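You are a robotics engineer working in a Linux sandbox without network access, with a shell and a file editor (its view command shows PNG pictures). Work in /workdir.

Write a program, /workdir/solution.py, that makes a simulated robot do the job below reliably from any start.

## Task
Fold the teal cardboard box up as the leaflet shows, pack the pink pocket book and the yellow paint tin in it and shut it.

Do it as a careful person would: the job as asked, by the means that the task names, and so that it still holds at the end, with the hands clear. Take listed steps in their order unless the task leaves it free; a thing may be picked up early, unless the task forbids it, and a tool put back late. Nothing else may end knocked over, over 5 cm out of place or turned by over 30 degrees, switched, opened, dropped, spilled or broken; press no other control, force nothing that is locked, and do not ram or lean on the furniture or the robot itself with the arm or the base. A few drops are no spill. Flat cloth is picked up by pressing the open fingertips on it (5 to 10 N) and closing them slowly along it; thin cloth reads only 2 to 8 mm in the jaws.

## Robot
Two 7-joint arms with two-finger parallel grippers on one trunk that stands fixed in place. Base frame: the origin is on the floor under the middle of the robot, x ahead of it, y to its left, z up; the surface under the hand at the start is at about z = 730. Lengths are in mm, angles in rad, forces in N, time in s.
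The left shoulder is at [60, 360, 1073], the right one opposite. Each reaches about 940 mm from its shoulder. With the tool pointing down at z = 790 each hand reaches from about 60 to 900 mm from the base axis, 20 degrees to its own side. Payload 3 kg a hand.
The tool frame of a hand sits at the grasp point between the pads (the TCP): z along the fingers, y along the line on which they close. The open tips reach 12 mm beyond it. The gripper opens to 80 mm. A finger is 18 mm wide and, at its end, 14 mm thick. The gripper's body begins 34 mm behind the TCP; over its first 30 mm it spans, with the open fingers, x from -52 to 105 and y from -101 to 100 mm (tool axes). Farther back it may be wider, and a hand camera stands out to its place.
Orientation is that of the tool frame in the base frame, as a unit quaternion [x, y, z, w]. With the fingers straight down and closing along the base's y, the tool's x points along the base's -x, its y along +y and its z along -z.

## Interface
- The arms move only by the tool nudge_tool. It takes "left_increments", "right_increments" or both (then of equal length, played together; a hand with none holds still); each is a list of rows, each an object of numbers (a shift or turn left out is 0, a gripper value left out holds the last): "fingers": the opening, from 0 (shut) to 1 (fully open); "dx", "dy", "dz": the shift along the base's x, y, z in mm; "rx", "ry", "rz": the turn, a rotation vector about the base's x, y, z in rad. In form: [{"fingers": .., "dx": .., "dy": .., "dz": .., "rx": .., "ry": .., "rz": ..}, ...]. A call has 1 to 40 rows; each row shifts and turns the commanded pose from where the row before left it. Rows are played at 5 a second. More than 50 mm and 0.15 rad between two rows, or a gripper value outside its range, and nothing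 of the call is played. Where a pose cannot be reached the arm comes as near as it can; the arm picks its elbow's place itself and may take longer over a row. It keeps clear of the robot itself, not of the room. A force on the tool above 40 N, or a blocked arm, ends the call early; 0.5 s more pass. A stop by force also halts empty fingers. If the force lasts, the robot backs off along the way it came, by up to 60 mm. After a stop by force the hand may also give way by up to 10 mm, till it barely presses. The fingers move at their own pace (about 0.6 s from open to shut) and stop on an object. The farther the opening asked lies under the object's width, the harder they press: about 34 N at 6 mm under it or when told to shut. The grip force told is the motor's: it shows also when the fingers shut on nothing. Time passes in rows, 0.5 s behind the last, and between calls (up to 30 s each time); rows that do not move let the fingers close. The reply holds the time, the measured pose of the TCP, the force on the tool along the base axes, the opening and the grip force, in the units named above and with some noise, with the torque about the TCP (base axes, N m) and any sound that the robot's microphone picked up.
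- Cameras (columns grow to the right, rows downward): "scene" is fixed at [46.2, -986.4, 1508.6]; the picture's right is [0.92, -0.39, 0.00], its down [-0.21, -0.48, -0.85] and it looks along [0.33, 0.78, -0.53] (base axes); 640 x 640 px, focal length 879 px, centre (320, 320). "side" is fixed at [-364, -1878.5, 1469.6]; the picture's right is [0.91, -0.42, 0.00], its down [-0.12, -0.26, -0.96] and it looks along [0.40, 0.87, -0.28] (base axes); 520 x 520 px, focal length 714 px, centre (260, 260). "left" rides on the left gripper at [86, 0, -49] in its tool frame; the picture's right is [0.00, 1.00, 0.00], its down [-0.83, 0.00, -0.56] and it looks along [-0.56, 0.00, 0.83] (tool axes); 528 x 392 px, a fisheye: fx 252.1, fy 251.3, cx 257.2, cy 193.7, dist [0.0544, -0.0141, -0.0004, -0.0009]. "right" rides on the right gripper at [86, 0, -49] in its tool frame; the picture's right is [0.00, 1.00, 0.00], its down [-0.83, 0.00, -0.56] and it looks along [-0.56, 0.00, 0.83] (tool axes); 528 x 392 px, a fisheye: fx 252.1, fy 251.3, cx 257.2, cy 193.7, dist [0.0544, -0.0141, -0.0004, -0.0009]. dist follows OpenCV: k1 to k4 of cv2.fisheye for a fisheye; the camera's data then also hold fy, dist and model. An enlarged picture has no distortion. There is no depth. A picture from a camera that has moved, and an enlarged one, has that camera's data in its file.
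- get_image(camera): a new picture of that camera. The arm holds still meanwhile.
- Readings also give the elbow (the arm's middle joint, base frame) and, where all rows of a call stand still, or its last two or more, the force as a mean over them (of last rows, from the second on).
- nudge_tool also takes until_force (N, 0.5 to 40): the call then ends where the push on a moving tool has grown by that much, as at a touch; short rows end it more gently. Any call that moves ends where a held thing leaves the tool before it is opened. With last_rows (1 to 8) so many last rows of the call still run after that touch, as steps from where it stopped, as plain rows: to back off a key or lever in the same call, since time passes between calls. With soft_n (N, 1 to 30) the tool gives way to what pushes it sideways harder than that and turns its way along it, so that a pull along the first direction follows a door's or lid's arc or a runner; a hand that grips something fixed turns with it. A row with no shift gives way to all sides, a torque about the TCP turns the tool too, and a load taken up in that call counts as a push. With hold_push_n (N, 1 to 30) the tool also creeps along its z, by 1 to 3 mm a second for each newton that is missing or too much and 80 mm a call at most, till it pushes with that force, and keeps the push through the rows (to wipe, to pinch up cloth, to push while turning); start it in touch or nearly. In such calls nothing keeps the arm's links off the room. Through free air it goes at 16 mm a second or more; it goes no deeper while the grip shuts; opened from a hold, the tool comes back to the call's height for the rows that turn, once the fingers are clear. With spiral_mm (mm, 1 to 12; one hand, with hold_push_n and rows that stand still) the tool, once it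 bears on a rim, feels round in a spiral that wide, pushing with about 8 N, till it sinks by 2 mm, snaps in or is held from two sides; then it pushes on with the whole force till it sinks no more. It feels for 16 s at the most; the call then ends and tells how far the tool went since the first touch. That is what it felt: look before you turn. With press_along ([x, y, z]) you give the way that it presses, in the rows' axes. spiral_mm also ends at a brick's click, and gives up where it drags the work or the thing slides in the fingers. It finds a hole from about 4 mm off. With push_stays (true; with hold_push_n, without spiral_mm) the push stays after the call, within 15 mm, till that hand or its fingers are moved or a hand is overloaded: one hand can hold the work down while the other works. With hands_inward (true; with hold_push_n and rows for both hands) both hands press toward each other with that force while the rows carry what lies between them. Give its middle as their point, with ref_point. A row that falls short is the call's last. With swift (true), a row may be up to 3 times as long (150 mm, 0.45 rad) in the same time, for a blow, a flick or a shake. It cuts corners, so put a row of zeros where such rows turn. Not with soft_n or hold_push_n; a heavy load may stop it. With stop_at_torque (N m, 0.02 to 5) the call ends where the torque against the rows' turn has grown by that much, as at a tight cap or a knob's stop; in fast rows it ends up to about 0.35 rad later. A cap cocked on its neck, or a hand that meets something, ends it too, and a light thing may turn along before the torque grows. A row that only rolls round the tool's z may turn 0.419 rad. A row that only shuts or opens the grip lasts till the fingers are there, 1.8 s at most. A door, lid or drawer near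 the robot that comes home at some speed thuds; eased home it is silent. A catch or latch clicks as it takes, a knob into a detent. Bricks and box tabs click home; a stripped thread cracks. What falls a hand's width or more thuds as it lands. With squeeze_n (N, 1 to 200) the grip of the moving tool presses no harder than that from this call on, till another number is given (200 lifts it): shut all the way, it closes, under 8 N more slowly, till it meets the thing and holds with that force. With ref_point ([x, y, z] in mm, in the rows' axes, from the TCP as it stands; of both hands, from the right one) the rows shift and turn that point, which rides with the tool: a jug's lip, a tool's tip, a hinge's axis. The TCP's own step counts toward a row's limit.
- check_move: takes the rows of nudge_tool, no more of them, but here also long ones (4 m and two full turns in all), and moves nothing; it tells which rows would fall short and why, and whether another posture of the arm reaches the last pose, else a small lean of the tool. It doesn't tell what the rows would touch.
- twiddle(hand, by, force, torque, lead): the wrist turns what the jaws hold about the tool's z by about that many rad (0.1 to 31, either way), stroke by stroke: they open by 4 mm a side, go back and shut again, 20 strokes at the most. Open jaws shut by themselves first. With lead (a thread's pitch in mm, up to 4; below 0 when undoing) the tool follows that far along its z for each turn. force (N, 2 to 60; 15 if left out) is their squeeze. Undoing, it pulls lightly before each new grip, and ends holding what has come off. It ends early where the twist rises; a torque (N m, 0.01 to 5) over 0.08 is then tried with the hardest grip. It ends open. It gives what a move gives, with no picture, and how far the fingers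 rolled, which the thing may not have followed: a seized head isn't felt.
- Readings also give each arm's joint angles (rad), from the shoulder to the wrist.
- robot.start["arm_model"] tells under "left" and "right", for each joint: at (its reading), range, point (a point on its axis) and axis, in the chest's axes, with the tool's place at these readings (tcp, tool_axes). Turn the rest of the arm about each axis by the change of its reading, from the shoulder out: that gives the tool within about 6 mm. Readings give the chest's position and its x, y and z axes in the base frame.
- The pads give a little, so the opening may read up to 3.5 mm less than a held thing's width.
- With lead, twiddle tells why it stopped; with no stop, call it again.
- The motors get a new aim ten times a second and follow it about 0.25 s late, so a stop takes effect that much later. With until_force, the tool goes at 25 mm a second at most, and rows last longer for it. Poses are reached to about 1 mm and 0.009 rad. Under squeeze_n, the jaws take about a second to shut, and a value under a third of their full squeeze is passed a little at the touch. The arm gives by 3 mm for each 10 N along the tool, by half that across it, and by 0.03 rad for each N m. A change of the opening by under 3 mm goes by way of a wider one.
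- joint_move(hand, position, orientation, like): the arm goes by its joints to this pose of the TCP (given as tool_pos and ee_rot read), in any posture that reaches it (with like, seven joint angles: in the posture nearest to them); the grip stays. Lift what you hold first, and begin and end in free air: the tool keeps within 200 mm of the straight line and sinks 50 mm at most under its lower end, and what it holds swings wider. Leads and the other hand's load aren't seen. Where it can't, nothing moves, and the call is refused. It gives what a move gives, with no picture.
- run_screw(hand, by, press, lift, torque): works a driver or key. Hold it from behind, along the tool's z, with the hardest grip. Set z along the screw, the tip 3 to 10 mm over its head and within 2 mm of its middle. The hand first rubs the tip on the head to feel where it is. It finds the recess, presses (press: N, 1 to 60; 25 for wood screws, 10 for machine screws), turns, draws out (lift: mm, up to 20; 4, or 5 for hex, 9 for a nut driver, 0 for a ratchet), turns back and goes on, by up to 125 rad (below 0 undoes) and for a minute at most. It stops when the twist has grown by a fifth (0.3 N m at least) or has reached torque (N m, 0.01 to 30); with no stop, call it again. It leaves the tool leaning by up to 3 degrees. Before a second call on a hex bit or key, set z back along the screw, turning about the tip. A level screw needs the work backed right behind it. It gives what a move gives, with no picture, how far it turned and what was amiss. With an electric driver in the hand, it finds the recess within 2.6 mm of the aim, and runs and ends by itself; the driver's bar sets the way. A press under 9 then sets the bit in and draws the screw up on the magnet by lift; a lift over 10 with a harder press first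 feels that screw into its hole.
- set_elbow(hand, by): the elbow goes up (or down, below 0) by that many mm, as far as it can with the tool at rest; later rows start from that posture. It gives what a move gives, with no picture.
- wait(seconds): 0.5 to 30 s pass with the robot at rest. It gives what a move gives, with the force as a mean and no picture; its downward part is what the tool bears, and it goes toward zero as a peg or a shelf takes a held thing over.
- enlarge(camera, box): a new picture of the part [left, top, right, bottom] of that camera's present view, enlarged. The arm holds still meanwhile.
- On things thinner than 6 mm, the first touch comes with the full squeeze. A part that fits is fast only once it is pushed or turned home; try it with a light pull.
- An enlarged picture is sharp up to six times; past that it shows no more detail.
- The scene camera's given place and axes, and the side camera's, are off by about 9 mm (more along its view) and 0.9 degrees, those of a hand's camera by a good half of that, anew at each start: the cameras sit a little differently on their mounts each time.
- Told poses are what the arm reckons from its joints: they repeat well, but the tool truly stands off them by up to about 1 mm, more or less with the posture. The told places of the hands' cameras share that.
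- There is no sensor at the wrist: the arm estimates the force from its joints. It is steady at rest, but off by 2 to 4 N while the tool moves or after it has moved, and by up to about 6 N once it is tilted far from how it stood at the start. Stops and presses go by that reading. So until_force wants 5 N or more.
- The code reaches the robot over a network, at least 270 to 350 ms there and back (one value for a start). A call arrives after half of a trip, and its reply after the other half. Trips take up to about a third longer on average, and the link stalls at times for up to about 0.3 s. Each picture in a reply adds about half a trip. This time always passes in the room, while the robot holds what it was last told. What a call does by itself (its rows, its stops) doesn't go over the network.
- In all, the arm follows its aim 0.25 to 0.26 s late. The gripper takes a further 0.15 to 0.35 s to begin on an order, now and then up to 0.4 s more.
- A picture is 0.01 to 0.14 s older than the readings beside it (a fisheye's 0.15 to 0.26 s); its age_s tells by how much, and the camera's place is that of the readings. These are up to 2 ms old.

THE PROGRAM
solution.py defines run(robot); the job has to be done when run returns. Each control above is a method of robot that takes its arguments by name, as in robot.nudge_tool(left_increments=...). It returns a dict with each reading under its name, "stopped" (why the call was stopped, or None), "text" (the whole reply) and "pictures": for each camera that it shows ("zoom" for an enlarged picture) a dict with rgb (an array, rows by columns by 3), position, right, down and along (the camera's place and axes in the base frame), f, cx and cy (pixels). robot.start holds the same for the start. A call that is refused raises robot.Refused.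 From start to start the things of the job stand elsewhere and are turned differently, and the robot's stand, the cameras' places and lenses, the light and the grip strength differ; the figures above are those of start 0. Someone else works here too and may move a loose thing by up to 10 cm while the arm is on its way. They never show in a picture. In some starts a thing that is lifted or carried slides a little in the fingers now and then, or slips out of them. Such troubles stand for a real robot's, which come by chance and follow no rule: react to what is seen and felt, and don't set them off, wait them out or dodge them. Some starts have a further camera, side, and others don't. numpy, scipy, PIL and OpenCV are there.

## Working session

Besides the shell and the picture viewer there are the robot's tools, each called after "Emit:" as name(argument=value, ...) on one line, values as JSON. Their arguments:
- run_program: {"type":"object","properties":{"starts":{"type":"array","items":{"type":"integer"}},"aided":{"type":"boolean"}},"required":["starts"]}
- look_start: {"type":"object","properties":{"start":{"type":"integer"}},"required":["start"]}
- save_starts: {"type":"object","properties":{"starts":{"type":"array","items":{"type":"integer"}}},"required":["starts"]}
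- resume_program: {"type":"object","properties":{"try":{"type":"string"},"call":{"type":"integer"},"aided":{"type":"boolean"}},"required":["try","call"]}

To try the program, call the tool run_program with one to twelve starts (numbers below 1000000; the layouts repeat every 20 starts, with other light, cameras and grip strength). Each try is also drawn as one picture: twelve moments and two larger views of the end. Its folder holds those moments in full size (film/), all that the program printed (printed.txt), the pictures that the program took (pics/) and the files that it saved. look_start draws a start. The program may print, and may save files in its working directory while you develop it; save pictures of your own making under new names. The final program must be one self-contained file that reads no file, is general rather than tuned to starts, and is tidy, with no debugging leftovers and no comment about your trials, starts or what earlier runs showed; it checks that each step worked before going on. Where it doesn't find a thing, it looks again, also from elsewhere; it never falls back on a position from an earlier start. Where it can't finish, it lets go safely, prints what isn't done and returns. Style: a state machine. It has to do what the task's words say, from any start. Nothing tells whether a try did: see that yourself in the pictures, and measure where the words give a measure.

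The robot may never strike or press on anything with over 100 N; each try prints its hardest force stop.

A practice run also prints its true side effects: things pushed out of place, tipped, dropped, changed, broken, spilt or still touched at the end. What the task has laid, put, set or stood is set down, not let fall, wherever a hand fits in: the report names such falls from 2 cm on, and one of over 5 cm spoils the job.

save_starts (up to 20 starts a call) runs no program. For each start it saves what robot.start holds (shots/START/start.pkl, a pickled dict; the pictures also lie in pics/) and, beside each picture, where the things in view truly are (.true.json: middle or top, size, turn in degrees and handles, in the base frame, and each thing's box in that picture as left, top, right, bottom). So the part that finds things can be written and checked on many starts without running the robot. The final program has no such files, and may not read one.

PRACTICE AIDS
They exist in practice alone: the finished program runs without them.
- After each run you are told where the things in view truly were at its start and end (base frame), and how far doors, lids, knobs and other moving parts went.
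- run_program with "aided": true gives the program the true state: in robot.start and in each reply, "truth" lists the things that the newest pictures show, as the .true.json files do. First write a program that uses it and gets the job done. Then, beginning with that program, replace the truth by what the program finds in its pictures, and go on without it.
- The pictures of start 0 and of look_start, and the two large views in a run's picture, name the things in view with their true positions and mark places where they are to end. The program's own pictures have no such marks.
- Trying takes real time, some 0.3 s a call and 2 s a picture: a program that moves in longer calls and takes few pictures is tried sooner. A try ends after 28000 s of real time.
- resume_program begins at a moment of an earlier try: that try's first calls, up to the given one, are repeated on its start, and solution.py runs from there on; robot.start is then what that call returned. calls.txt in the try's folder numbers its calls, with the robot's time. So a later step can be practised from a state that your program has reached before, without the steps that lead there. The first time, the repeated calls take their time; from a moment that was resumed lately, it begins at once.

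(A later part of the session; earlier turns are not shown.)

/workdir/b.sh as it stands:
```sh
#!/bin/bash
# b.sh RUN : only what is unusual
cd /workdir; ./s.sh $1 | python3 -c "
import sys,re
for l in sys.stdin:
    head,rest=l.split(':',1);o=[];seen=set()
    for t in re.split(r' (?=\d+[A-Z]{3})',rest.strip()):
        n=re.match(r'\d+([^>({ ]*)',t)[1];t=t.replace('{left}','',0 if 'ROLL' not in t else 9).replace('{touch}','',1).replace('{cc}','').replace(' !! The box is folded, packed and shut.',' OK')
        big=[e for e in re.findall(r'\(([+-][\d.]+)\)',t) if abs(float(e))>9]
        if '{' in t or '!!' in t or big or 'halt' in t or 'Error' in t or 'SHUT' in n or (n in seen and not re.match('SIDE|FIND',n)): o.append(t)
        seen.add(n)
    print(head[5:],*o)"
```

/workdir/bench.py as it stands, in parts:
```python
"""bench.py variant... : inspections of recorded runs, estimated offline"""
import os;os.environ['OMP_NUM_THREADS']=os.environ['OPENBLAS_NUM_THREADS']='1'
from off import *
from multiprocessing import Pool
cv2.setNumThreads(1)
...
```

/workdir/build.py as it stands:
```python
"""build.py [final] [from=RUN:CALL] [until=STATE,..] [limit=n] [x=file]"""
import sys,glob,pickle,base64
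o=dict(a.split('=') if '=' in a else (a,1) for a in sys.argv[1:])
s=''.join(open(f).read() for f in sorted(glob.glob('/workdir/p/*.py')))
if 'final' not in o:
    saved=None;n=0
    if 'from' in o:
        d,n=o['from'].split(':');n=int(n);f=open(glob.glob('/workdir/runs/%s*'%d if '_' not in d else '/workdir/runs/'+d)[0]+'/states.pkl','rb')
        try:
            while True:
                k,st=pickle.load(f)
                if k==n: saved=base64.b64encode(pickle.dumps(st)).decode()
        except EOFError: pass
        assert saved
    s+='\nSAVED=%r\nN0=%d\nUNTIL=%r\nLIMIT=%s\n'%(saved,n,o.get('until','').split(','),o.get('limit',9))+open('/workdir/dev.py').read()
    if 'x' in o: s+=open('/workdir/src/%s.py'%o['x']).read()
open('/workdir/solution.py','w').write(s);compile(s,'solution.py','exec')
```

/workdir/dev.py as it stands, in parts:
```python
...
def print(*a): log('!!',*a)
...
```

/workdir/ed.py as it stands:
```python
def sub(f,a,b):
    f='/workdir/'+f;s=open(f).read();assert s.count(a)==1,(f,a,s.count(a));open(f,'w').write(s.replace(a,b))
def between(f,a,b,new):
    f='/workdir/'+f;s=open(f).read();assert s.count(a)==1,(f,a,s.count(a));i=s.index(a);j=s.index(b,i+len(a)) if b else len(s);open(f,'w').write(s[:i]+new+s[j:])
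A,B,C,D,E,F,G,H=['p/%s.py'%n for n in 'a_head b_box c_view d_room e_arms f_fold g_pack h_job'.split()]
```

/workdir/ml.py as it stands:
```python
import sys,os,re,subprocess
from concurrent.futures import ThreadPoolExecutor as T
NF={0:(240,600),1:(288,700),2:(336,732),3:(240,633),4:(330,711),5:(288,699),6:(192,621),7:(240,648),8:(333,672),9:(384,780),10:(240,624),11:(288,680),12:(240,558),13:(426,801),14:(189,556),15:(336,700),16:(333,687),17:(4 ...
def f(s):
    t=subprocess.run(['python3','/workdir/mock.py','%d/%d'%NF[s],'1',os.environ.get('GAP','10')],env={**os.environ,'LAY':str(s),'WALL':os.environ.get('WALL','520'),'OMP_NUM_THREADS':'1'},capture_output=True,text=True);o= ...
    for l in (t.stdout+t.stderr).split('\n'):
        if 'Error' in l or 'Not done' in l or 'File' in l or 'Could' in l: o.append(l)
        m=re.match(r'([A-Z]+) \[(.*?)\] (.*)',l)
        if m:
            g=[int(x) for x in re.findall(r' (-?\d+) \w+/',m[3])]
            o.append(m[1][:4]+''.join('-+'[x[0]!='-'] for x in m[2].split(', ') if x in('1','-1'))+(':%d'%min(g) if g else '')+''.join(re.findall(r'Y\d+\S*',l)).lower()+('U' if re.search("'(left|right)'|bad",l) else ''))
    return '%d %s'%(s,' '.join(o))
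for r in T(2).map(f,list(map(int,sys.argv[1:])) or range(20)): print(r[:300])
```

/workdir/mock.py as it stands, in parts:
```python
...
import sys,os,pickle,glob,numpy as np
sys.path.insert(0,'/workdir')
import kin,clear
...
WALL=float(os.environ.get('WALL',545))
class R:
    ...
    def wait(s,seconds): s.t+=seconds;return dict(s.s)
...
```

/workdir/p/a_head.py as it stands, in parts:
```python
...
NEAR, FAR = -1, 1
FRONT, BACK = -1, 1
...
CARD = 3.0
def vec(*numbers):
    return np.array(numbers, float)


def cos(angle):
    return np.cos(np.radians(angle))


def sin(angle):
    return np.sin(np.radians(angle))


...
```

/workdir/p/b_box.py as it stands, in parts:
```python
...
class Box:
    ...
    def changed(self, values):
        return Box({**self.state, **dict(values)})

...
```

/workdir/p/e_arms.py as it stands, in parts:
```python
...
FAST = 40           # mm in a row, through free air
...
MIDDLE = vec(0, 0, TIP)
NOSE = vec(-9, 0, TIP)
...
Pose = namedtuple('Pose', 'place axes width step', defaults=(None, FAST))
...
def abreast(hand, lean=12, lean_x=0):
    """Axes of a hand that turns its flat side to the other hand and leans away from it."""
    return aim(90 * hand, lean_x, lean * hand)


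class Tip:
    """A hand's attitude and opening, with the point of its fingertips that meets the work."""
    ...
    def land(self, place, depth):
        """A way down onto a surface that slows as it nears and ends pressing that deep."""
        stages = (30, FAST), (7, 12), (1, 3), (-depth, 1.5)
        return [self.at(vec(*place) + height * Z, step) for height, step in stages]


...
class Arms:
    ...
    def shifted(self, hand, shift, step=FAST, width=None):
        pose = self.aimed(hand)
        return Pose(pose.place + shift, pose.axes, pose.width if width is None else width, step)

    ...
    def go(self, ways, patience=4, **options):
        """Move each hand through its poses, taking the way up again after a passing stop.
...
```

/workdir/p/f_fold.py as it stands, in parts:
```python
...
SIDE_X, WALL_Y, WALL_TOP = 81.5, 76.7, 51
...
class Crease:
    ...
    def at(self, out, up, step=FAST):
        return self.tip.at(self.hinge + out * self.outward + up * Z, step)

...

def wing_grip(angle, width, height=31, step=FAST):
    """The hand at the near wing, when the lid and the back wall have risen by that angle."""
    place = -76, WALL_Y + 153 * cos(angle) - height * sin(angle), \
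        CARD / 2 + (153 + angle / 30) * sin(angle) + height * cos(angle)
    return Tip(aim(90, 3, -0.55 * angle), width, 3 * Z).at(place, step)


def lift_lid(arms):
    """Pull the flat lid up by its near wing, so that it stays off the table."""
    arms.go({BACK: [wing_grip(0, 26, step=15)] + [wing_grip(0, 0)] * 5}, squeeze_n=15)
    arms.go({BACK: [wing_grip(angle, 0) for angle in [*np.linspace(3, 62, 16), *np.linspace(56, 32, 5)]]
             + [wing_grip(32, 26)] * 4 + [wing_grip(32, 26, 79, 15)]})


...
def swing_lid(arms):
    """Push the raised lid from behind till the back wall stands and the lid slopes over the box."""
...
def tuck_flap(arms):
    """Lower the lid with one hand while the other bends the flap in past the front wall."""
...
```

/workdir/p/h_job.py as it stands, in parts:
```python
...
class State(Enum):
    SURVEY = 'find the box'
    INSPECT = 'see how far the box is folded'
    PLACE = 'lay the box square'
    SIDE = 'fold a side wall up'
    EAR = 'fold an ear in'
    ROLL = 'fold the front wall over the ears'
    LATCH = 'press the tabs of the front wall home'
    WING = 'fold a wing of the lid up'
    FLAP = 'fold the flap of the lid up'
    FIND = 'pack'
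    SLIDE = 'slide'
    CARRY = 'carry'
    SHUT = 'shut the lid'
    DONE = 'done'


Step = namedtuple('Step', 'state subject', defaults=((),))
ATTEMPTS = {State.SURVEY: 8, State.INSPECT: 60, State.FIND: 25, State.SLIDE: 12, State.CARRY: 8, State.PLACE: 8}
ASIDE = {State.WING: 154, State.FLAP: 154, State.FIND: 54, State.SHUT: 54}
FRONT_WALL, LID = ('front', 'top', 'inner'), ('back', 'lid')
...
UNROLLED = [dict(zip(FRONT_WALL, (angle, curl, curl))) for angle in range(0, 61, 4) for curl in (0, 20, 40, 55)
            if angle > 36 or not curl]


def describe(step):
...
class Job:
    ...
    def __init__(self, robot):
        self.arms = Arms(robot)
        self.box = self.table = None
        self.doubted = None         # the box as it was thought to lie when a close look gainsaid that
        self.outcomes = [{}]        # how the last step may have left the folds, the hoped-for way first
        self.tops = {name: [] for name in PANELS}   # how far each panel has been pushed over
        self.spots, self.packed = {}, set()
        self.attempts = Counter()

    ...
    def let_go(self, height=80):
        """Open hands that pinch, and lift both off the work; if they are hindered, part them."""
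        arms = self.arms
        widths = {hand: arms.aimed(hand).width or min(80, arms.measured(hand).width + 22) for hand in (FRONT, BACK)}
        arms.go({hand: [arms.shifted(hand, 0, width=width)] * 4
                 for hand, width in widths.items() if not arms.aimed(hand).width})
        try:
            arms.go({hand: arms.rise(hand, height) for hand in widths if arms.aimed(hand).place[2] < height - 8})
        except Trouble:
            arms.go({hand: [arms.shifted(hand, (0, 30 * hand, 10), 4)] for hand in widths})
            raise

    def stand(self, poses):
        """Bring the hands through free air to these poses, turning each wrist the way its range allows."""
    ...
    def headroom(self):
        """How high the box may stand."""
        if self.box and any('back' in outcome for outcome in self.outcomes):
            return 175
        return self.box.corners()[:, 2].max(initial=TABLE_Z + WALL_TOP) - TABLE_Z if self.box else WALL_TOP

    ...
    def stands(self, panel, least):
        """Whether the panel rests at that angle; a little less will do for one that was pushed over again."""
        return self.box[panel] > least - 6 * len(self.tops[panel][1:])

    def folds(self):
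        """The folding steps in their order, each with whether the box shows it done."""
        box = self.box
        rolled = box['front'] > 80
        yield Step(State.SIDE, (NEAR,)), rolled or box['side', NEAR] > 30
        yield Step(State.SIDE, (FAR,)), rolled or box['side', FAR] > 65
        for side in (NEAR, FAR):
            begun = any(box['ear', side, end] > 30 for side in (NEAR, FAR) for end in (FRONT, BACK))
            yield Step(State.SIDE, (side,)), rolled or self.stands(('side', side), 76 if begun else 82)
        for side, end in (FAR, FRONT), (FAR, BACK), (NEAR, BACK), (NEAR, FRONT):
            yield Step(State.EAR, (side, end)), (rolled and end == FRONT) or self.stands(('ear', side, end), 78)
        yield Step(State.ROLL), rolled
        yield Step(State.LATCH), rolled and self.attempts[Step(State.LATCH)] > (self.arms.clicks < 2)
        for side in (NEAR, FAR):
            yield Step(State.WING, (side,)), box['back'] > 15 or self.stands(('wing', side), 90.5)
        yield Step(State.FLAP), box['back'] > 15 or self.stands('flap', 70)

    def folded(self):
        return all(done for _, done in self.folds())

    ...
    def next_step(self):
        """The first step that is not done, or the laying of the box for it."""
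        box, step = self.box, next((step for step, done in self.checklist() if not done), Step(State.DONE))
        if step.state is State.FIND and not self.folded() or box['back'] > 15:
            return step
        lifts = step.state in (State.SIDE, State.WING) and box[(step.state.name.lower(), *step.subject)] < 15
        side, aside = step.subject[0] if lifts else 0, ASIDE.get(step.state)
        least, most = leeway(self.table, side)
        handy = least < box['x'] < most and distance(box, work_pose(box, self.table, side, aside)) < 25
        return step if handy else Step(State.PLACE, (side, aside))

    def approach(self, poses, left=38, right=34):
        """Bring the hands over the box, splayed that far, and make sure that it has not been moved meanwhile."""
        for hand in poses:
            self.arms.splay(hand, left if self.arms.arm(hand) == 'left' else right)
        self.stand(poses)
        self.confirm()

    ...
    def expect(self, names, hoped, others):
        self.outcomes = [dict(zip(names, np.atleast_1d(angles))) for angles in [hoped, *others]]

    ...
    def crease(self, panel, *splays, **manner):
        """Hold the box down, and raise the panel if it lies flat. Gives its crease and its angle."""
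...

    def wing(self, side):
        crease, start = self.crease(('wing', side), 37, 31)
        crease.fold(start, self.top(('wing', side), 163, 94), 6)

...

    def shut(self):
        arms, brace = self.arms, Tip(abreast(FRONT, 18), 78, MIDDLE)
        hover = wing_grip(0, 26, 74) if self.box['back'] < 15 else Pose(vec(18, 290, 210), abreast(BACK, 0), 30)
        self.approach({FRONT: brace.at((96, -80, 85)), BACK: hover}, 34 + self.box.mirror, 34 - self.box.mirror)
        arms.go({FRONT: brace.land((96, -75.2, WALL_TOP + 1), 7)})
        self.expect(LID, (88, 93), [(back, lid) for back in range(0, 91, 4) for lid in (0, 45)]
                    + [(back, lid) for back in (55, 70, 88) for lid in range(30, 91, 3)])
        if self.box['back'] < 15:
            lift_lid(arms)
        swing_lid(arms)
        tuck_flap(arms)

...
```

```bash
cd /workdir && cat > tmp/edit.py <<'EOF'
import sys; sys.path.insert(0,'/workdir')
from ed import *
sub(F,'''def wing_grip(angle,''','''def brace(x):
    """The way of the hand that holds the box by the top of its front wall, beginning high over it."""
    tip = Tip(abreast(FRONT, 18), 78, MIDDLE)
    return [tip.at((x, -80, 85))] + tip.land((x, -75.2, WALL_TOP + 1), 7)


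def rim_finger(angle, reach, step=FAST, height=0):
    """The fingers behind the rim of the outstretched lid, when it has risen by that angle."""
    place = 0, WALL_Y + reach * cos(angle), max(2.5, reach * sin(angle) - 10) + height
    return Tip(abreast(BACK, 5), 30, NOSE).at(place, step)


def raise_back(arms, flap):
    """Lead the lid over by its rim till the back wall stands against the ears, and let it spring back."""
    reach = np.hypot(191 + 40 * cos(flap), 40 * sin(flap))
    arms.go({BACK: [rim_finger(0, 238, height=10), rim_finger(0, 238, 3), rim_finger(3, reach + 1, 3)]
             + [rim_finger(angle, reach - np.interp(angle, (3, 7, 30, 60), (0, 6, 4, 2)))
                for angle in [*range(4, 10), *range(10, 107, 3)]]})
    arms.wait(2)
    arms.go({BACK: [rim_finger(angle, reach + np.interp(angle, (40, 70), (3, -2))) for angle in range(102, 37, -4)]
             + [rim_finger(38, 255), rim_finger(38, 255, height=65)]})


def lid_presser(back, lid, height=CARD, step=FAST):
    """The fingers over the inside of the lid's far end, at these angles of the back wall and the lid."""
    place = 0, WALL_Y + 48 * cos(back) + 132 * cos(back + lid), 48 * sin(back) + 132 * sin(back + lid) + height
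    return Tip(abreast(BACK, 3), 50, MIDDLE).at(place, step)


def lay_lid(arms, back, lid):
    """Press the lid down on the table, and stroke it flat toward the back wall."""
    arms.go({BACK: [lid_presser(back + 18, lid)]
             + [lid_presser(share * back, share * lid, step=10) for share in np.linspace(1, 0, 12)]})
    arms.go({BACK: [arms.shifted(BACK, -120 * Y, 10), arms.shifted(BACK, (0, -120, -4), 1.5)]})
    arms.wait(10)


def wing_grip(angle,''')
sub(H,'''    WING = 'fold a wing''','''    BACK = 'fold the back wall up'
    OPEN = 'lay the lid open'
    WING = 'fold a wing''')
sub(H,"ASIDE = {State.WING: 154,","ASIDE = {State.BACK: 154, State.WING: 154,")
sub(H,'''        self.spots, self.packed = {}, set()
''','''        self.creased = False        # whether the back wall has been seen up; it does not stay so till the lid is shut
        self.spots, self.packed = {}, set()
''')
sub(H,"            return 175\n","            return 180\n")
sub(H,'''        self.outcomes = [{}]
        if box['back'] < 15:''','''        self.outcomes = [{}]
        self.creased |= box['back'] > 30
        if box['back'] < 15:''')
sub(H,'''        rolled = box['front'] > 80
''','''        rolled, raised = box['front'] > 80, box['back'] + box['lid'] > 13
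        shutting = raised and self.attempts[Step(State.SHUT)] > 0
''')
sub(H,'''        for side in (NEAR, FAR):
            yield Step(State.WING, (side,)), box['back'] > 15 or self.stands(('wing', side), 90.5)
        yield Step(State.FLAP), box['back'] > 15 or self.stands('flap', 70)
''','''        yield Step(State.BACK), raised or self.creased
        yield Step(State.OPEN), shutting or not raised
        for side in (NEAR, FAR):
            yield Step(State.WING, (side,)), shutting or self.stands(('wing', side), 90.5)
        yield Step(State.FLAP), shutting or self.stands('flap', 70)
''')
sub(H,"if step.state is State.FIND and not self.folded() or box['back'] > 15:","if step.state is State.FIND and not self.folded() or step.state is State.OPEN or box['back'] > 15:")
sub(H,'''    def wing(self, side):''','''    def back(self):
        """The flap's rim is prised off the table first, to give the fingers a hold on the lid."""
        self.crease('flap', 30, 38)
        self.box = self.box.changed({'flap': max(20, self.box['flap'])})
        self.stand({FRONT: brace(0)[0], BACK: rim_finger(0, 238, height=60)})
        self.arms.go({FRONT: brace(0)})
        self.expect(LID, (42, 7), SPRUNG)
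        raise_back(self.arms, self.box['flap'])

    def open(self):
        back, lid = self.box['back'], self.box['lid']
        self.approach({FRONT: brace(0)[0], BACK: lid_presser(back + 18, lid, 45)}, 34, 34)
        self.arms.go({FRONT: brace(0)})
        self.expect(LID, (2, 2.5), SPRUNG)
        lay_lid(self.arms, back, lid)

    def wing(self, side):''')
sub(H,'''            if angle > 36 or not curl]
''','''            if angle > 36 or not curl]
SPRUNG = [(back, back / 6 + lid) for back in range(0, 55, 3) for lid in (0, 12, 30)]
''')
sub(H,"        arms, brace = self.arms, Tip(abreast(FRONT, 18), 78, MIDDLE)\n","        arms = self.arms\n")
sub(H,"{FRONT: brace.at((96, -80, 85)), BACK: hover}","{FRONT: brace(96)[0], BACK: hover}")
sub(H,"brace.land((96, -75.2, WALL_TOP + 1), 7)","brace(96)")
EOF
python3 tmp/edit.py && python3 build.py final && cat mock.py && cat p/c_view.py | sed -n 60,157p
```

```text
"""dry run of the job with ideal perception: Python errors, reach and arm gaps. mock.py x0 mirror [gap]"""
import sys,os,pickle,glob,numpy as np
sys.path.insert(0,'/workdir')
import kin,clear
from scipy.spatial.transform import Rotation as Rot
for f in sorted(glob.glob('/workdir/p/*.py')): exec(compile(open(f).read(),f,'exec'))
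near,foot=map(float,sys.argv[1].split('/'));x0=near+160;mir=int(sys.argv[2]);GAP=float(sys.argv[3]) if len(sys.argv)>3 else 12
st=pickle.load(open('/workdir/shots/16/start.pkl','rb'))
WALL=float(os.environ.get('WALL',545))
class R:
    class Refused(Exception): pass
    def __init__(s): s.start=st;s.s={k:v for k,v in st.items() if k!='pictures'};s.s.update(text='',stopped=None);s.t=0;s.n=0;s.out=[]
    def nudge_tool(s,**k):
        n=max(len(k.get(h+'_increments',[])) for h in('left','right'));best=(999,);s.n+=1;bad=set()
        for i in range(n):
            for h in('left','right'):
                if h+'_increments' not in k: continue
                w=k[h+'_increments'][i];d=[w[a] for a in('dx','dy','dz')];r=[w[a] for a in('rx','ry','rz')]
                assert np.linalg.norm(d)<50 and np.linalg.norm(r)<.15
                s.s[h+'_tool_pos']=np.array(s.s[h+'_tool_pos'])+d
                Q=Rot.from_rotvec(r)*Rot.from_quat(s.s[h+'_ee_rot']);s.s[h+'_ee_rot']=Q.as_quat()
                s.s[h+'_width']=80*w['fingers'] or s.shut
                s.s[h+'_joint angles'],e=kin.ik(h,s.s[h+'_joint angles'],s.s[h+'_tool_pos'],Q.as_matrix())
                if e>1e-3:
                    q=s.s[h+'_joint angles'];s.s[h+'_joint angles'],e=kin.ik(h,q,s.s[h+'_tool_pos'],Q.as_matrix(),W=1.*(np.minimum(q-kin.LO,kin.HI-q)>1e-3))
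                if e>2e-3: bad.add(h)
                if h=='left' and (i%3==2 or i==n-1) and clear.cloud(h,s.s[h+'_joint angles'],80)[0][:,1::2].sum(1).max()>WALL: bad.add('elbow');s.ymax=max(getattr(s,'ymax',0),clear.cloud(h,s.s[h+'_joint angles'],80)[0][:,1::2].sum(1).max())
            if i%2 or i==n-1:
                c,nn=clear.cloud('right',s.s['right_joint angles'],80);dd=np.hypot(np.maximum(0,near+205-c[:,0]),np.maximum(0,c[:,1]+340))-c[:,3]+14*(np.array(nn)=='fore')
                if dd.min()<float(os.environ.get("SHELF",8)): s.shelf=min(getattr(s,'shelf',0) or (99,),(dd.min(),nn[dd.argmin()],s.n))
            if i%3==2 or i==n-1: best=min(best,clear.gap(s.s['left_joint angles'],s.s['left_width'],s.s['right_joint angles'],s.s['right_width'])+(i+1,n))
        if bad: s.out.append('c%d %s unreachable'%(s.n,bad))
        if best[0]<GAP and not {best[1],best[2]}<={'body','block'}: s.out.append('c%d %.0f %s/%s @%d/%d'%(s.n,*best))
        s.t+=.9+.2*n
        return dict(s.s)
    def joint_move(s,hand,position,orientation,like):
        h=hand;s.s[h+'_tool_pos']=np.array(position);s.s[h+'_ee_rot']=orientation;s.t+=2
        s.s[h+'_joint angles'],e=kin.ik(h,like,position,Rot.from_quat(orientation).as_matrix())
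        if e>2e-3 or np.abs(s.s[h+'_joint angles']-like).max()>.2: s.out.append('JM %s bad'%h)
        g=clear.gap(s.s['left_joint angles'],s.s['left_width'],s.s['right_joint angles'],s.s['right_width'])
        if g[0]<max(GAP,12) and GAP>-99: s.out.append('JM %s %.0f %s/%s'%(h,*g))
        if os.environ.get('V'): s.out.append('%s%s'%(h[0],np.round(like,1)))
        return dict(s.s)
    def wait(s,seconds): s.t+=seconds;return dict(s.s)
r=R();r.prev='';job=Job(r);r.shut=3
job.box=Box({'x':x0+30,'y':0,'yaw':20 if mir>0 else 160});job.table=Table(near,foot,-310,542,np.array([[foot,y,730] for y in range(-150,200,10)]))
job.spots={BOOK:Spot(vec(x0-20,465,730),-47,True),TIN:Spot(vec(x0+110,350,730),100,True)}
Arms.view=lambda s,h:None
def fit_box(views,box,*a,**k): return box,1
def stray_card(*a): return 0
def likeliest(v,b): return b[0]
def locate(v,item,*a): return job.spots[item]
def search_box(v,b,y): return b
_p=Crease.pick;Crease.pick=lambda s,**k:_p(s,**k) or True
if os.environ.get('LAY'):
    import json;T={}
    for f in glob.glob('/workdir/shots/%s/pics/*.true.json'%os.environ['LAY']):
        d=json.load(open(f));T.update({t['name']:t for t in (d if isinstance(d,list) else d.get('things',d))})
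    job.spots={i:Spot(vec(*T[n]['centre'][:2],730),T[n]['yaw'],True) for i,n in((BOOK,'pink pocket book'),(TIN,'yellow paint tin'))}
    b=T['teal cardboard box'];job.box=Box({'x':b['centre'][0],'y':b['centre'][1],'yaw':b['yaw']})
if os.environ.get('NOPACK'):
    job.packed={BOOK,TIN};job.spots={i:berth(job.box,SLOTS[i]) for i in job.packed};in_the_way=lambda *a:False;in_box=lambda *a:True
def wrapped(state):
    f=getattr(job,state.name.lower())
    def g(*a):
        r.n=0;r.out=[];r.shut=a[0].width if state.name=='CARRY' else 3
        if state.name=='LATCH': job.arms.clicks=2
        o=f(*a)
        if getattr(r,'ymax',0): r.out.append('Y%.0f'%r.ymax);r.ymax=0
        if getattr(r,'shelf',0): r.out.append('Y0[%.0f,%s,c%d]'%r.shelf);r.shelf=0
        nm='I'+r.prev if state.name=='INSPECT' else state.name;r.prev=state.name
        if r.out: print(nm,[getattr(x,'name',x) for x in a],'; '.join(r.out))
        return o
    setattr(job,state.name.lower(),g)
for state in State:
    if state is not State.DONE: wrapped(state)
if os.environ.get('SS'): SPLAY_BY_SHELF=(0,1),(float(os.environ['SS']),)*2
if os.environ.get('FLIP'): job.box=job.box.changed({'yaw':job.box['yaw']+180})
job.run();print('%.0f s'%r.t,sum(job.attempts.values()),'steps')
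        for index, (name, panel) in enumerate(PANELS.items()):
            axes, shift = frames[name]
            for face in (-1, 1):
                owner += [index] * len(panel.rim)
                flat.append(panel.rim + face * CARD / 2 * Z)
                outward.append(np.cross(panel.rim_normals, Z) @ axes.T)
        self.owner, self.flat = np.array(owner), np.concatenate(flat)
        points = self.points(frames)
        rays = points - view.eye
        aside = np.cross(rays, np.concatenate(outward))
        aside *= 0.5 / np.linalg.norm(aside, axis=1, keepdims=True)
        depths, teals = zip(*(box.cast(view.eye, rays + way * aside) for way in (1, -1)))
        aside *= np.where(teals[0], -1, 1)[:, None]
        keep = (teals[0] != teals[1]) & (np.minimum(*depths) > 0.97) & view.sees(points)
        pixels = view.project(points)
        normals = view.project(points + aside) - pixels
        scale = np.linalg.norm(normals, axis=1, keepdims=True) + 1e-9
        keep &= ~box.cast(view.eye, rays + aside / scale * 1.8)[1]
        keep &= box.cast(view.eye, rays - aside / scale * 2.5)[1]
        self.expected = self.owner[keep]
        self.normals = (normals / scale)[keep]
        self.targets, found = self.search(pixels[keep], self.normals, reach)
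        self.owner, self.flat = self.owner[keep][found], self.flat[keep][found]
        self.normals, self.targets = self.normals[found], self.targets[found]

    def search(self, pixels, normals, reach):
        """Where along each normal the teal falls off most sharply, and whether it does at all."""
        steps = np.arange(-reach - 2, reach + 2.1, 0.5)
        cyan = self.view.sample(self.view.cyan, pixels[:, None] + steps[:, None] * normals[:, None])
        teal = self.view.sample(self.view.teal, pixels[:, None] + steps[:, None] * normals[:, None])
        fall = cyan[:, 2:-4] - cyan[:, 4:-2]
        before, middle, after = fall[:, :-2], fall[:, 1:-1], fall[:, 2:]
        share = 1 - np.maximum(np.minimum(cyan[:, 6:-2], cyan[:, 8:]), 0) / np.maximum(cyan[:, :-8], 1)
        edge = (middle >= before) & (middle > after) & (teal[:, :-8] > 0.5) & (share > 0.4)
        best = np.argmax(edge * (share + 1 - 0.4 * np.abs(steps[4:-4]) / reach), 1)
        at = np.arange(len(pixels)), best
        peak = 0.25 * (after[at] - before[at]) / (2 * middle[at] - before[at] - after[at] + 1e-9)
        return pixels + (steps[4:-4][best] + peak)[:, None] * normals, edge[at]

    def points(self, frames):
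        axes, shifts = (np.array([frames[name][i] for name in PANELS]) for i in (0, 1))
        return np.einsum('nij,nj->ni', axes[self.owner], self.flat) + shifts[self.owner]

    def errors(self, frames):
        return np.sum((self.view.project(self.points(frames)) - self.targets) * self.normals, 1)


MOUNT_DOUBT = vec(6, 6, 6, 0.5, 0.5, 0.5)
POSE_DOUBT = {'x': 20, 'y': 20, 'yaw': 10}


def fit_box(views, box, doubt, mounts=None, reaches=(12, 7, 4, 2)):
    """Fit the entries of the box named in doubt, and the cameras' mounts if they are given.

    Gives the box and the share of its expected outline that the pictures bear out.
    """
    names, arms = list(doubt), list(mounts or ())
    prior = np.r_[[box[name] for name in names], np.zeros(len(MOUNT_DOUBT) * len(arms))]
    spread = np.r_[list(doubt.values()), np.tile(MOUNT_DOUBT, len(arms))]
    values = np.concatenate([prior[:len(names)]] + [mounts[arm] for arm in arms])

    def adopt(values):
        if arms:
            mounts.update(zip(arms, values[len(names):].reshape(len(arms), -1)))
            for view in views:
                view.remount(mounts[view.arm])
        return box.changed(zip(names, values))

    def misfit(values, outlines, scale):
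        frames = adopt(values).frames()
        errors = np.concatenate([outline.errors(frames) for outline in outlines]) / scale
        return np.r_[np.sign(errors) * np.sqrt(np.log1p(errors ** 2)) * scale, (values - prior) / spread]

    for reach in reaches:
        outlines = [Outline(view, adopt(values), reach) for view in views]
        values = least_squares(misfit, values, x_scale=spread, args=(outlines, reach / 4),
                               max_nfev=12, xtol=1e-6, ftol=1e-4).x
    box = adopt(values)
    agreed = sum(np.sum(np.abs(outline.errors(box.frames())) < 1.2) for outline in outlines)
    return box, agreed / max(30, sum(len(outline.expected) for outline in outlines))


def stray_card(view, box, table):
    """The area of the table around the box that looks teal although the box should not cover it."""
    points = box.to_base(lattice(np.arange(-170, 171, 5), np.arange(-230, 361, 5)).reshape(-1, 3))
    teal = view.sample(cv2.erode(view.teal.astype(np.uint8), np.ones((7, 7), np.uint8)), view.project(points))
    before_leaflet = points[:, 0] < table.leaflet[:, 0].min(initial=np.inf)
    points = points[view.sees(points) & (teal > 0.5) & before_leaflet]
    return 25 * np.isinf(box.cast(view.eye, points - view.eye)[0]).sum()


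def likeliest(views, boxes):
    """The box whose outline the pictures bear out best; the first, if there is little to choose."""
    def support(box):
        outlines = [Outline(view, box, 3) for view in views]
        return sum(len(outline.owner) - 0.5 * len(outline.expected) for outline in outlines) + 3 * (box is boxes[0])

    return max(boxes, key=support)
```

```bash
cd /workdir && python3 - <<'EOF'
from ed import *
sub(H,"            return 180\n","            return 175\n")
sub(H,"lid_presser(back + 18, lid, 45)","lid_presser(back + 18, lid, 60)")
EOF
time python3 ml.py; for a in "189/556 14" "240/600 0" "336/700 15" "288/700 1"; do set -- $a; LAY=$2 WALL=520 SHELF=25 python3 mock.py $1 1 25 | grep -E "BACK|OPEN|FLAP|steps"; echo; done
```

```text
0 BACKy565 IBACy556
1 BACKy0[-2,wrist,c8] IBACy0[1,wrist,c1] OPENy0[-2,wrist,c1] IOPEy0[1,wrist,c1] WING-:-17
2 EAR+-y521 BACKy541 IBACy540 WING-:-9 SHUTy524
3 BACKy558 IBACy553 WING-:-48
4 WING-:-10
5 BACKy0[-2,wrist,c8] IBACy0[1,wrist,c1] OPENy0[-2,wrist,c1] IOPEy0[1,wrist,c1] WING-:-17
6 ROLLy0[3,l6,c7] IROLy0[3,fore,c2] BACKy0[-2,wrist,c8] IBACy0[1,wrist,c1] OPENy0[-2,wrist,c1] IOPEy0[1,wrist,c1] WING-:-47
7 BACKy0[-2,wrist,c8] IBACy0[1,wrist,c1] OPENy0[-2,wrist,c1] IOPEy0[1,wrist,c1] WING-:-38
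8 
9 BACKy540 IBACy540 OPENy562 IOPEy561 SHUTy520
10 BACKy0[6,wrist,c8] OPENy0[6,wrist,c1] WING-:-41 CARRy521
11 BACKy0[-1,wrist,c8] IBACy0[2,wrist,c1] OPENy0[-1,wrist,c1] IOPEy0[2,wrist,c1] WING-:-17
12 
13 SLIDy520
14 EAR--:10 ROLLy0[3,l6,c7] IROLy0[-4,fore,c2] BACKy0[-2,wrist,c8] IBACy0[1,wrist,c1] OPENy0[-2,wrist,c1] IOPEy0[1,wrist,c1] WING-:-47
15 BACKy541 IBACy541 WING-:-13 SHUTy523
16 
17 
18 WING-:-46 SLIDy521
19 BACKy552 IBACy552 OPENy545 IOPEy544
BACK [] Y0[-2,wrist,c8]
IBACK [] Y0[1,wrist,c1]
OPEN [] Y0[-2,wrist,c1]
IOPEN [] Y0[1,wrist,c1]
859 s 59 steps

BACK [] c8 {'elbow'} unreachable; c9 {'elbow'} unreachable; Y565
IBACK [] c1 {'elbow'} unreachable; Y556
786 s 51 steps

BACK [] c8 {'elbow'} unreachable; c9 {'elbow'} unreachable; c11 21 bulge/body @8/8; Y541
IBACK [] c1 {'elbow'} unreachable; Y541
743 s 47 steps

BACK [] Y0[-2,wrist,c8]
IBACK [] Y0[1,wrist,c1]
OPEN [] Y0[-2,wrist,c1]
IOPEN [] Y0[1,wrist,c1]
780 s 53 steps

real	0m54.673s
user	1m30.234s
sys	0m17.470s
```

```bash
cd /workdir && sed -i "s/^if os.environ.get('FLIP')/if os.environ.get('AB'): ASIDE[State.BACK]=int(os.environ['AB'])\nif os.environ.get('FLIP')/" mock.py && for ab in 70 90 110; do echo == $ab; AB=$ab python3 ml.py 0 1 2 3 6 9 12 14 18 19; done; AB=90 LAY=14 WALL=520 python3 mock.py 189/556 1 15
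```

```text
== 70
0 BACKy525;y0[0,body,c1]
1 
2 EAR+-y521 BACKy0[-6,body,c8] SHUTy524
3 BACKy524;y0[-8,body,c1]
6 ROLLy0[3,l6,c7] IROLy0[3,fore,c2] BACKy610
9 BACKy0[-6,body,c8] OPENy532 IOPEy528 SHUTy520
12 BACKy605
14 EAR--:10 ROLLy0[3,l6,c7] IROLy0[-4,fore,c2] BACKy615
18 SLIDy521
19 BACKy0[-6,body,c8] OPENy526 IOPEy522
== 90
0 BACKy538 IBACy525
1 
2 EAR+-y521 SHUTy524
3 BACKy537;y0[7,body,c3] IBACy526
6 ROLLy0[3,l6,c7] IROLy0[3,fore,c2] BACKy613
9 OPENy540 IOPEy537 SHUTy520
12 BACKy613
14 EAR--:10 ROLLy0[3,l6,c7] IROLy0[-4,fore,c2] BACKy589
18 SLIDy521
19 BACKy526 IBACy523
== 110
0 BACKy551 IBACy538
1 
2 EAR+-y521 BACKy525 IBACy523 SHUTy524
3 BACKy549 IBACy538
6 ROLLy0[3,l6,c7] IROLy0[3,fore,c2]
9 BACKy524 IBACy522 OPENy548 IOPEy545 SHUTy520
12 
14 EAR--:10 ROLLy0[3,l6,c7] IROLy0[-4,fore,c2]
18 SLIDy521
19 BACKy535 IBACy533 OPENy528 IOPEy526
EAR [-1, -1] c3 10 wrist/bulge @21/40
ROLL [] Y0[3,l6,c7]
IROLL [] Y0[-4,fore,c2]
BACK [] c12 {'elbow'} unreachable; Y589
The box is folded, packed and shut.
876 s 61 steps
```

```bash
cd /workdir && V=1 LAY=7 WALL=520 python3 mock.py 240/648 1 15 | grep -E "^I?(BACK|OPEN|WING|PLACE|LATCH)" | cut -c1-260
```

```text
LATCH [] r[ 0.4  0.1  0.   2.5 -0.   0.6 -1.1]
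PLACE [0, 154] r[-0.3  0.1  0.8  2.5 -0.1  0.6 -1. ]
BACK [] l[ 0.   0.1  0.4  2.5 -0.1  0.6 -1.1]; r[-0.6  0.2  1.   2.5 -0.3  0.6 -0.9]; Y0[-2,wrist,c8]
IBACK [] Y0[1,wrist,c1]
OPEN [] r[ 0.3 -0.   0.2  2.5  0.   0.7 -1.1]; l[ 0.3 -0.   0.2  2.5  0.   0.7 -1.1]; Y0[-2,wrist,c1]
IOPEN [] Y0[1,wrist,c1]
WING [-1] r[ 0.3 -0.   0.2  2.5  0.   0.7 -1.1]; c3 -36 bulge/bulge @7/7; c4 -38 bulge/bulge @8/8; c5 -28 bulge/bulge @3/13; c6 -14 bulge/bulge @5/5; c7 -32 bulge/bulge @3/26; c8 -13 bulge/fore @3/9
WING [1] r[-0.1  0.1  0.5  2.5 -0.1  0.6 -1.1]; l[-0.5  0.2  1.   2.5 -0.2  0.6 -1. ]
PLACE [0, 54] r[-0.3  0.1  0.8  2.5 -0.1  0.6 -1. ]; l[ 0.8  0.2 -0.2  2.3  0.1  0.6 -1. ]
```

```bash
cd /workdir && python3 - <<'EOF'
from ed import *
between(H,'''    def back(self):''','''    def wing(self, side):''','''    def prise(self):
        self.crease('flap', 30, 38)
        self.expect(['flap'], 20, range(0, 50, 6))

    def steady(self, hover):
        """Bring the BACK hand to that pose, and hold the box by the top of its front wall with the other."""
        brace = Tip(abreast(FRONT, 18), 78, MIDDLE)
        self.approach({FRONT: brace.at((96, -80, 85)), BACK: hover}, 34 + self.box.mirror, 34 - self.box.mirror)
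        self.arms.go({FRONT: brace.land((96, -75.2, WALL_TOP + 1), 7)})

    def back(self):
        self.steady(rim_finger(0, 238, height=60))
        self.expect(LID, (42, 7), SPRUNG)
        raise_back(self.arms, self.box['flap'])

    def open(self):
        back, lid = self.box['back'], self.box['lid']
        self.steady(lid_presser(back + 18, lid, 60))
        self.expect(LID, (2, 2.5), SPRUNG)
        lay_lid(self.arms, back, lid)

''')
between(H,'''    def shut(self):''','''        self.expect(LID, (88, 93)''','''    def shut(self):
        self.steady(wing_grip(0, 26, 74) if self.box['back'] < 15 else Pose(vec(18, 290, 210), abreast(BACK, 0), 30))
''')
sub(H,'''            lift_lid(arms)
        swing_lid(arms)
        tuck_flap(arms)''','''            lift_lid(self.arms)
        swing_lid(self.arms)
        tuck_flap(self.arms)''')
between(F,'def brace(x):','def rim_finger','')
sub(H,"    BACK = 'fold the back","    PRISE = 'prise the rim of the lid off the table'\n    BACK = 'fold the back")
sub(H,"ASIDE = {State.BACK: 154, ","ASIDE = {State.PRISE: 154, State.BACK: 54, ")
sub(H,"        yield Step(State.BACK),","        yield Step(State.PRISE), raised or self.creased or box['flap'] > 15\n        yield Step(State.BACK),")
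sub(F,"place = 0, WALL_Y + reach * cos(angle), max(2.5","place = RIMX, WALL_Y + reach * cos(angle), max(2.5")
sub(F,"def rim_finger","RIMX=0\ndef rim_finger")
EOF
python3 ml.py; for a in "189/556 14" "240/600 0" "336/700 15" "288/700 1" "384/780 9"; do set -- $a; V=1 LAY=$2 WALL=510 SHELF=25 python3 mock.py $1 1 30 | grep -E "BACK|OPEN|SHUT|steps" | cut -c1-250; echo; done
```

```text
0 BACK:3
1 
2 EAR+-y521 SHUTy524
3 
4 BACKy520
5 
6 ROLLy0[3,l6,c7] IROLy0[3,fore,c2] BACK:6y617
7 
8 
9 OPENy524 IOPEy521 SHUTy520
10 CARRy521
11 
12 BACK:7y615
13 SLIDy520
14 EAR--:10 ROLLy0[3,l6,c7] IROLy0[-4,fore,c2] BACK:6y619
15 SHUTy523
16 
17 BACKy524
18 BACK:10y594 SLIDy521
19 
BACK [] r[-0.2  0.1  0.7  2.5 -0.1  0.6 -1. ]; l[-0.4  0.1  0.8  2.5 -0.2  0.6 -1. ]; c3 {'elbow'} unreachable; c4 6 block/bulge @8/8; c5 {'elbow'} unreachable; Y619; Y0[13,fore,c2]
IBACK [] Y0[19,fore,c1]
OPEN [] r[ 0.3 -0.   0.2  2.5  0.   0.7 -1.1]; l[ 0.3 -0.   0.2  2.5  0.   0.7 -1.1]
SHUT [] r[-0.2  0.1  0.7  2.5 -0.1  0.6 -1. ]; l[-0.4  0.1  0.8  2.5 -0.2  0.6 -1. ]; c4 28 wrist/fore @15/29; Y0[13,fore,c2]
919 s 65 steps

BACK [] r[-0.4  0.1  0.8  2.5 -0.2  0.6 -1. ]; c4 3 bulge/block @8/8
OPEN [] l[ 0.3 -0.   0.2  2.5  0.   0.7 -1.1]; r[ 0.3 -0.   0.2  2.5  0.   0.7 -1.1]
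SHUT [] l[-0.2  0.1  0.7  2.5 -0.1  0.6 -1. ]; r[-0.4  0.1  0.8  2.5 -0.2  0.6 -1. ]; c7 {'elbow'} unreachable; Y510
826 s 55 steps

BACK [] l[-0.2  0.1  0.7  2.5 -0.1  0.6 -1. ]; r[-0.4  0.1  0.8  2.5 -0.2  0.6 -1. ]; c4 22 bulge/block @8/8
OPEN [] l[ 0.3 -0.   0.2  2.5  0.   0.7 -1.1]; r[ 0.3 -0.   0.2  2.5  0.   0.7 -1.1]
SHUT [] l[-0.2  0.1  0.7  2.5 -0.1  0.6 -1. ]; r[-0.4  0.1  0.8  2.5 -0.2  0.6 -1. ]; c7 {'elbow'} unreachable; Y523
800 s 53 steps

BACK [] r[-0.2  0.1  0.7  2.5 -0.1  0.6 -1. ]; l[-0.4  0.1  0.8  2.5 -0.2  0.6 -1. ]; c1 {'elbow'} unreachable; c3 {'elbow'} unreachable; c4 20 block/bulge @8/8; Y514
OPEN [] r[ 0.3 -0.   0.2  2.5  0.   0.7 -1.1]; l[ 0.3 -0.   0.2  2.5  0.   0.7 -1.1]
SHUT [] r[-0.2  0.1  0.7  2.5 -0.1  0.6 -1. ]; l[-0.4  0.1  0.8  2.5 -0.2  0.6 -1. ]
837 s 59 steps

BACK [] l[-0.2  0.2  0.6  2.3 -0.2  0.6 -1. ]; c4 20 bulge/block @8/8
OPEN [] l[-0.5  0.2  0.9  2.3 -0.2  0.7 -1. ]; c1 {'elbow'} unreachable; c2 {'elbow'} unreachable; Y524
IOPEN [] c1 {'elbow'} unreachable; Y521
SHUT [] l[-0.2  0.2  0.6  2.3 -0.2  0.6 -1. ]; r[-0.3  0.2  0.7  2.3 -0.2  0.6 -1. ]; c7 {'elbow'} unreachable; Y520; Y0[16,cam,c5]
790 s 53 steps
```

```bash
cd /workdir && python3 - <<'EOF'
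from ed import *
sub(F,"RIMX=0\n","import os\nRIMX,RL0,RL1,RLX,SPB=eval(os.environ.get('RP','0,5,5,0,0'))\n")
sub(F,"return Tip(abreast(BACK, 5), 30, NOSE).at(place, step)","return Tip(abreast(BACK, np.interp(angle,(30,105),(RL0,RL1)), RLX), 16, NOSE).at(place, step)")
sub(H,"def steady(self, hover):","def steady(self, hover, splay=0):")
sub(H,"34 + self.box.mirror, 34 - self.box.mirror)","34 + self.box.mirror + splay, 34 - self.box.mirror)")
sub(H,"self.steady(rim_finger(0, 238, height=60))","self.steady(rim_finger(0, 238, height=60), SPB)")
sub(H,"self.steady(lid_presser(back + 18, lid, 60))","self.steady(lid_presser(back + 18, lid, 60), SPB)")
EOF
cat > tmp/sw.sh <<'EOF'
#!/bin/bash
cd /workdir; echo "== AB=$1 RP=$2: $(AB=$1 RP=$2 WALL=505 SHELF=16 GAP=25 python3 ml.py ${L:-0 4 9 14 15 17} | python3 -c "
import sys
print(' | '.join(l.split()[0]+' '+' '.join(w for w in l.split()[1:] if 'BAC' in w or 'OPE' in w or 'PRI' in w or 'PLA' in w) for l in sys.stdin))")"
EOF
chmod +x tmp/sw.sh; tmp/sw.sh 70 35,3,14,0,0; tmp/sw.sh 80 35,3,14,0,0; tmp/sw.sh 70 35,3,14,4,0;  tmp/sw.sh 70 0,3,14,6,0; tmp/sw.sh 70 35,3,18,4,-2
```

```text
== AB=70 RP=35,3,14,0,0: 0 BACK:12y0[3,cam,c1] | 4 BACKy519 | 9 BACKy505;y0[-1,cam,c3] IBACy0[14,cam,c1] OPENy531 IOPEy528 | 14 BACK:15y626;y0[13,fore,c2] | 15 BACKy507;y0[10,cam,c3] | 17 BACKy516
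== AB=80 RP=35,3,14,0,0: 0 BACK:8y0[14,cam,c3] | 4 BACKy515 | 9 BACKy509;y0[-1,cam,c3] IBACy506 OPENy536 IOPEy532 | 14 BACK:10y623;y0[13,fore,c2] | 15 BACKy510;y0[10,cam,c3] IBACy508 | 17 BACKy513
== AB=70 RP=35,3,14,4,0: 0 BACK:14y0[-0,cam,c1] | 4 BACKy524 | 9 BACKy505;y0[-6,cam,c3] IBACy0[12,cam,c1] OPENy531 IOPEy528 | 14 BACK:17y619;y0[13,fore,c2] | 15 BACKy507;y0[5,cam,c3] | 17 BACKy518
== AB=70 RP=0,3,14,6,0: 0 BACK:7 | 4 BACKy521 | 9 BACKy505 OPENy531 IOPEy528 | 14 BACK:9y0[13,fore,c2] | 15 BACKy507 | 17 BACKy518
== AB=70 RP=35,3,18,4,-2: 0 BACK:19y0[-0,cam,c1] | 4  | 9 BACKy0[-6,cam,c3] IBACy0[12,cam,c1] OPENy512 IOPEy509 | 14 BACK:22y0[13,fore,c2] | 15 BACKy0[5,cam,c3] | 17 
```

```bash
cd /workdir && tmp/sw.sh 60 0,3,22,6,-2; tmp/sw.sh 64 10,3,22,8,-2; tmp/sw.sh 54 0,0,22,8,-2;  AB=64 RP=10,3,22,8,-2 V=1 LAY=14 WALL=510 SHELF=25 python3 mock.py 189/556 1 30 | grep -E "BACK|OPEN"; python3 -c "
import kin;print(kin.LO,kin.HI)"; cat clear.py | head -30
```

```text
== AB=60 RP=0,3,22,6,-2: 0 BACK:21 | 4  | 9 OPENy508 | 14 BACK:24y0[13,fore,c2] | 15  | 17 BACKy507
== AB=64 RP=10,3,22,8,-2: 0 BACK:21y0[11,cam,c1] | 4 BACKy505 | 9 BACKy0[14,cam,c3] OPENy510 IOPEy506 | 14 BACK:24y0[13,fore,c2] | 15  | 17 BACKy507
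== AB=54 RP=0,0,22,8,-2: 0 BACK:24 | 4  | 9 OPENy505 | 14 BACKy0[13,fore,c2] | 15  | 17 
BACK [] r[-0.2  0.1  0.7  2.5 -0.1  0.6 -1. ]; l[-0.2  0.1  0.7  2.5 -0.1  0.6 -1. ]; c4 24 block/bulge @8/8; Y0[13,fore,c2]
IBACK [] Y0[19,fore,c1]
OPEN [] r[ 0.3 -0.   0.2  2.5  0.   0.7 -1.1]; l[ 0.3 -0.   0.2  2.5  0.   0.7 -1.1]
[-2.86 -1.73 -2.86  0.1  -2.86 -0.58 -3.65] [2.86 1.73 2.86 3.04 2.86 3.12 2.08]
from kin import *
from scipy.spatial.distance import cdist
def caps(a,b,r,d=12):
    a,b=np.array(a,float),np.array(b,float);n=int(np.linalg.norm(b-a)/d)+2
    return np.c_[np.linspace(a,b,n),np.full(n,r)]
def boxs(lo,hi,r=8):
    ax=[np.linspace(l+r,h-r,max(1,int((h-l-2*r)/9)+2)) for l,h in zip(lo,hi)]
    P=np.stack(np.meshgrid(*ax),-1).reshape(-1,3)
    k=np.zeros(len(P),bool)
    for i in range(3): k|=(P[:,i]==ax[i][0])|(P[:,i]==ax[i][-1])
    return np.c_[P[k],np.full(k.sum(),r)]
PARTS=[('elbow',3,caps((0,0,-60),(0,0,60),60)),('fore',4,np.r_[caps((0,0,-330),(0,0,-190),55),caps((0,40,-170),(0,85,-60),40)]),('bulge',4,caps((0,55,0),(0,85,0),49)),
 ('l6',5,caps((0,0,0),(80,0,0),49)),('wrist',6,caps((0,0,-45),(0,0,75),46)),('pilot',6,caps((0,0,78),(0,60,78),28)),
 ('body',7,np.r_[boxs((-20,-101,-60),(20,101,-34)),boxs((-27,-101,-100),(27,101,-52),14)]),('block',7,boxs((-52,-15,-82),(-25,15,-44))),
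 ('cam',7,np.r_[caps((25,0,-85),(85,0,-72),9),caps((91,-4,-67),(91,4,-67),17)])]
def cloud(h,q,w):
    F=frames(h,q);o=[];n=[]
    fing=np.concatenate([np.r_[caps((0,s*(w/2+7),4),(0,s*(w/2+7),-4),8.5),caps((0,s*(w/2+9),-8),(0,s*(w/2+15),-26),10)] for s in(-1,1)])
    for name,i,S in PARTS+[('finger',7,fing)]:
        if h=='left' and name in('fore','bulge','pilot'): S=S*[1,-1,1,1]
        o.append(np.c_[S[:,:3]@F[i][:3,:3].T+F[i][:3,3],S[:,3]]);n+=[name]*len(S)
    return np.concatenate(o),n
def gap(ql,wl,qr,wr):
    a,na=cloud('left',ql,wl);b,nb=cloud('right',qr,wr)
    D=cdist(a[:,:3],b[:,:3])-a[:,3:]-b[:,3];i,j=np.unravel_index(D.argmin(),D.shape)
    return D[i,j],na[i],nb[j]
if __name__=='__main__':
    import sys
    for d in sys.argv[1:]:
        try: tr=load(d)
```

```bash
cd /workdir && python3 - <<'EOF'
from ed import *
between(F,"import os\n","def rim_finger","")
sub(F,"place = RIMX, WALL_Y + reach * cos(angle), max(2.5,","place = 0, WALL_Y + reach * cos(angle), max(3.5,")
sub(F,"np.interp(angle,(30,105),(RL0,RL1)), RLX), 16, NOSE)","np.interp(angle, (50, 105), (0, 24)), 8), 12, NOSE)")
sub(H,"def steady(self, hover, splay=0):","def steady(self, hover, splay=32):")
sub(H,"34 + self.box.mirror + splay, 34 - self.box.mirror)","splay + self.box.mirror, 34 - self.box.mirror)")
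sub(H,"height=60), SPB)","height=60))")
sub(H,"lid, 60), SPB)","lid, 60))")
sub(H,"        self.steady(wing_grip(0, 26, 74) if self.box['back'] < 15 else Pose(vec(18, 290, 210), abreast(BACK, 0), 30))\n",
"""        hover = wing_grip(0, 26, 74) if self.box['back'] < 15 else Pose(vec(18, 290, 210), abreast(BACK, 0), 30)
        self.steady(hover, 34)
""")
EOF
L="0 1 2 3 4 5 6 7 8 9 10 11 12 13 14 15 16 17 18 19" tmp/sw.sh 54 0; sed -i 's/if re.match(.SIDE|FIND./&/' b.sh; python3 build.py limit=3
```

```text
== AB=54 RP=0: 0  | 1 BACKy507 | 2  | 3 PLAC-y0[15,fore,c2] BACKy0[2,cam,c1] | 4  | 5 BACKy507 | 6 BACKy0[14,fore,c2] | 7  | 8 BACKy509 | 9 OPENy505 | 10  | 11 BACKy507 | 12  | 13  | 14 BACKy0[13,fore,c2] | 15  | 16 BACKy506 | 17  | 18  | 19 
```

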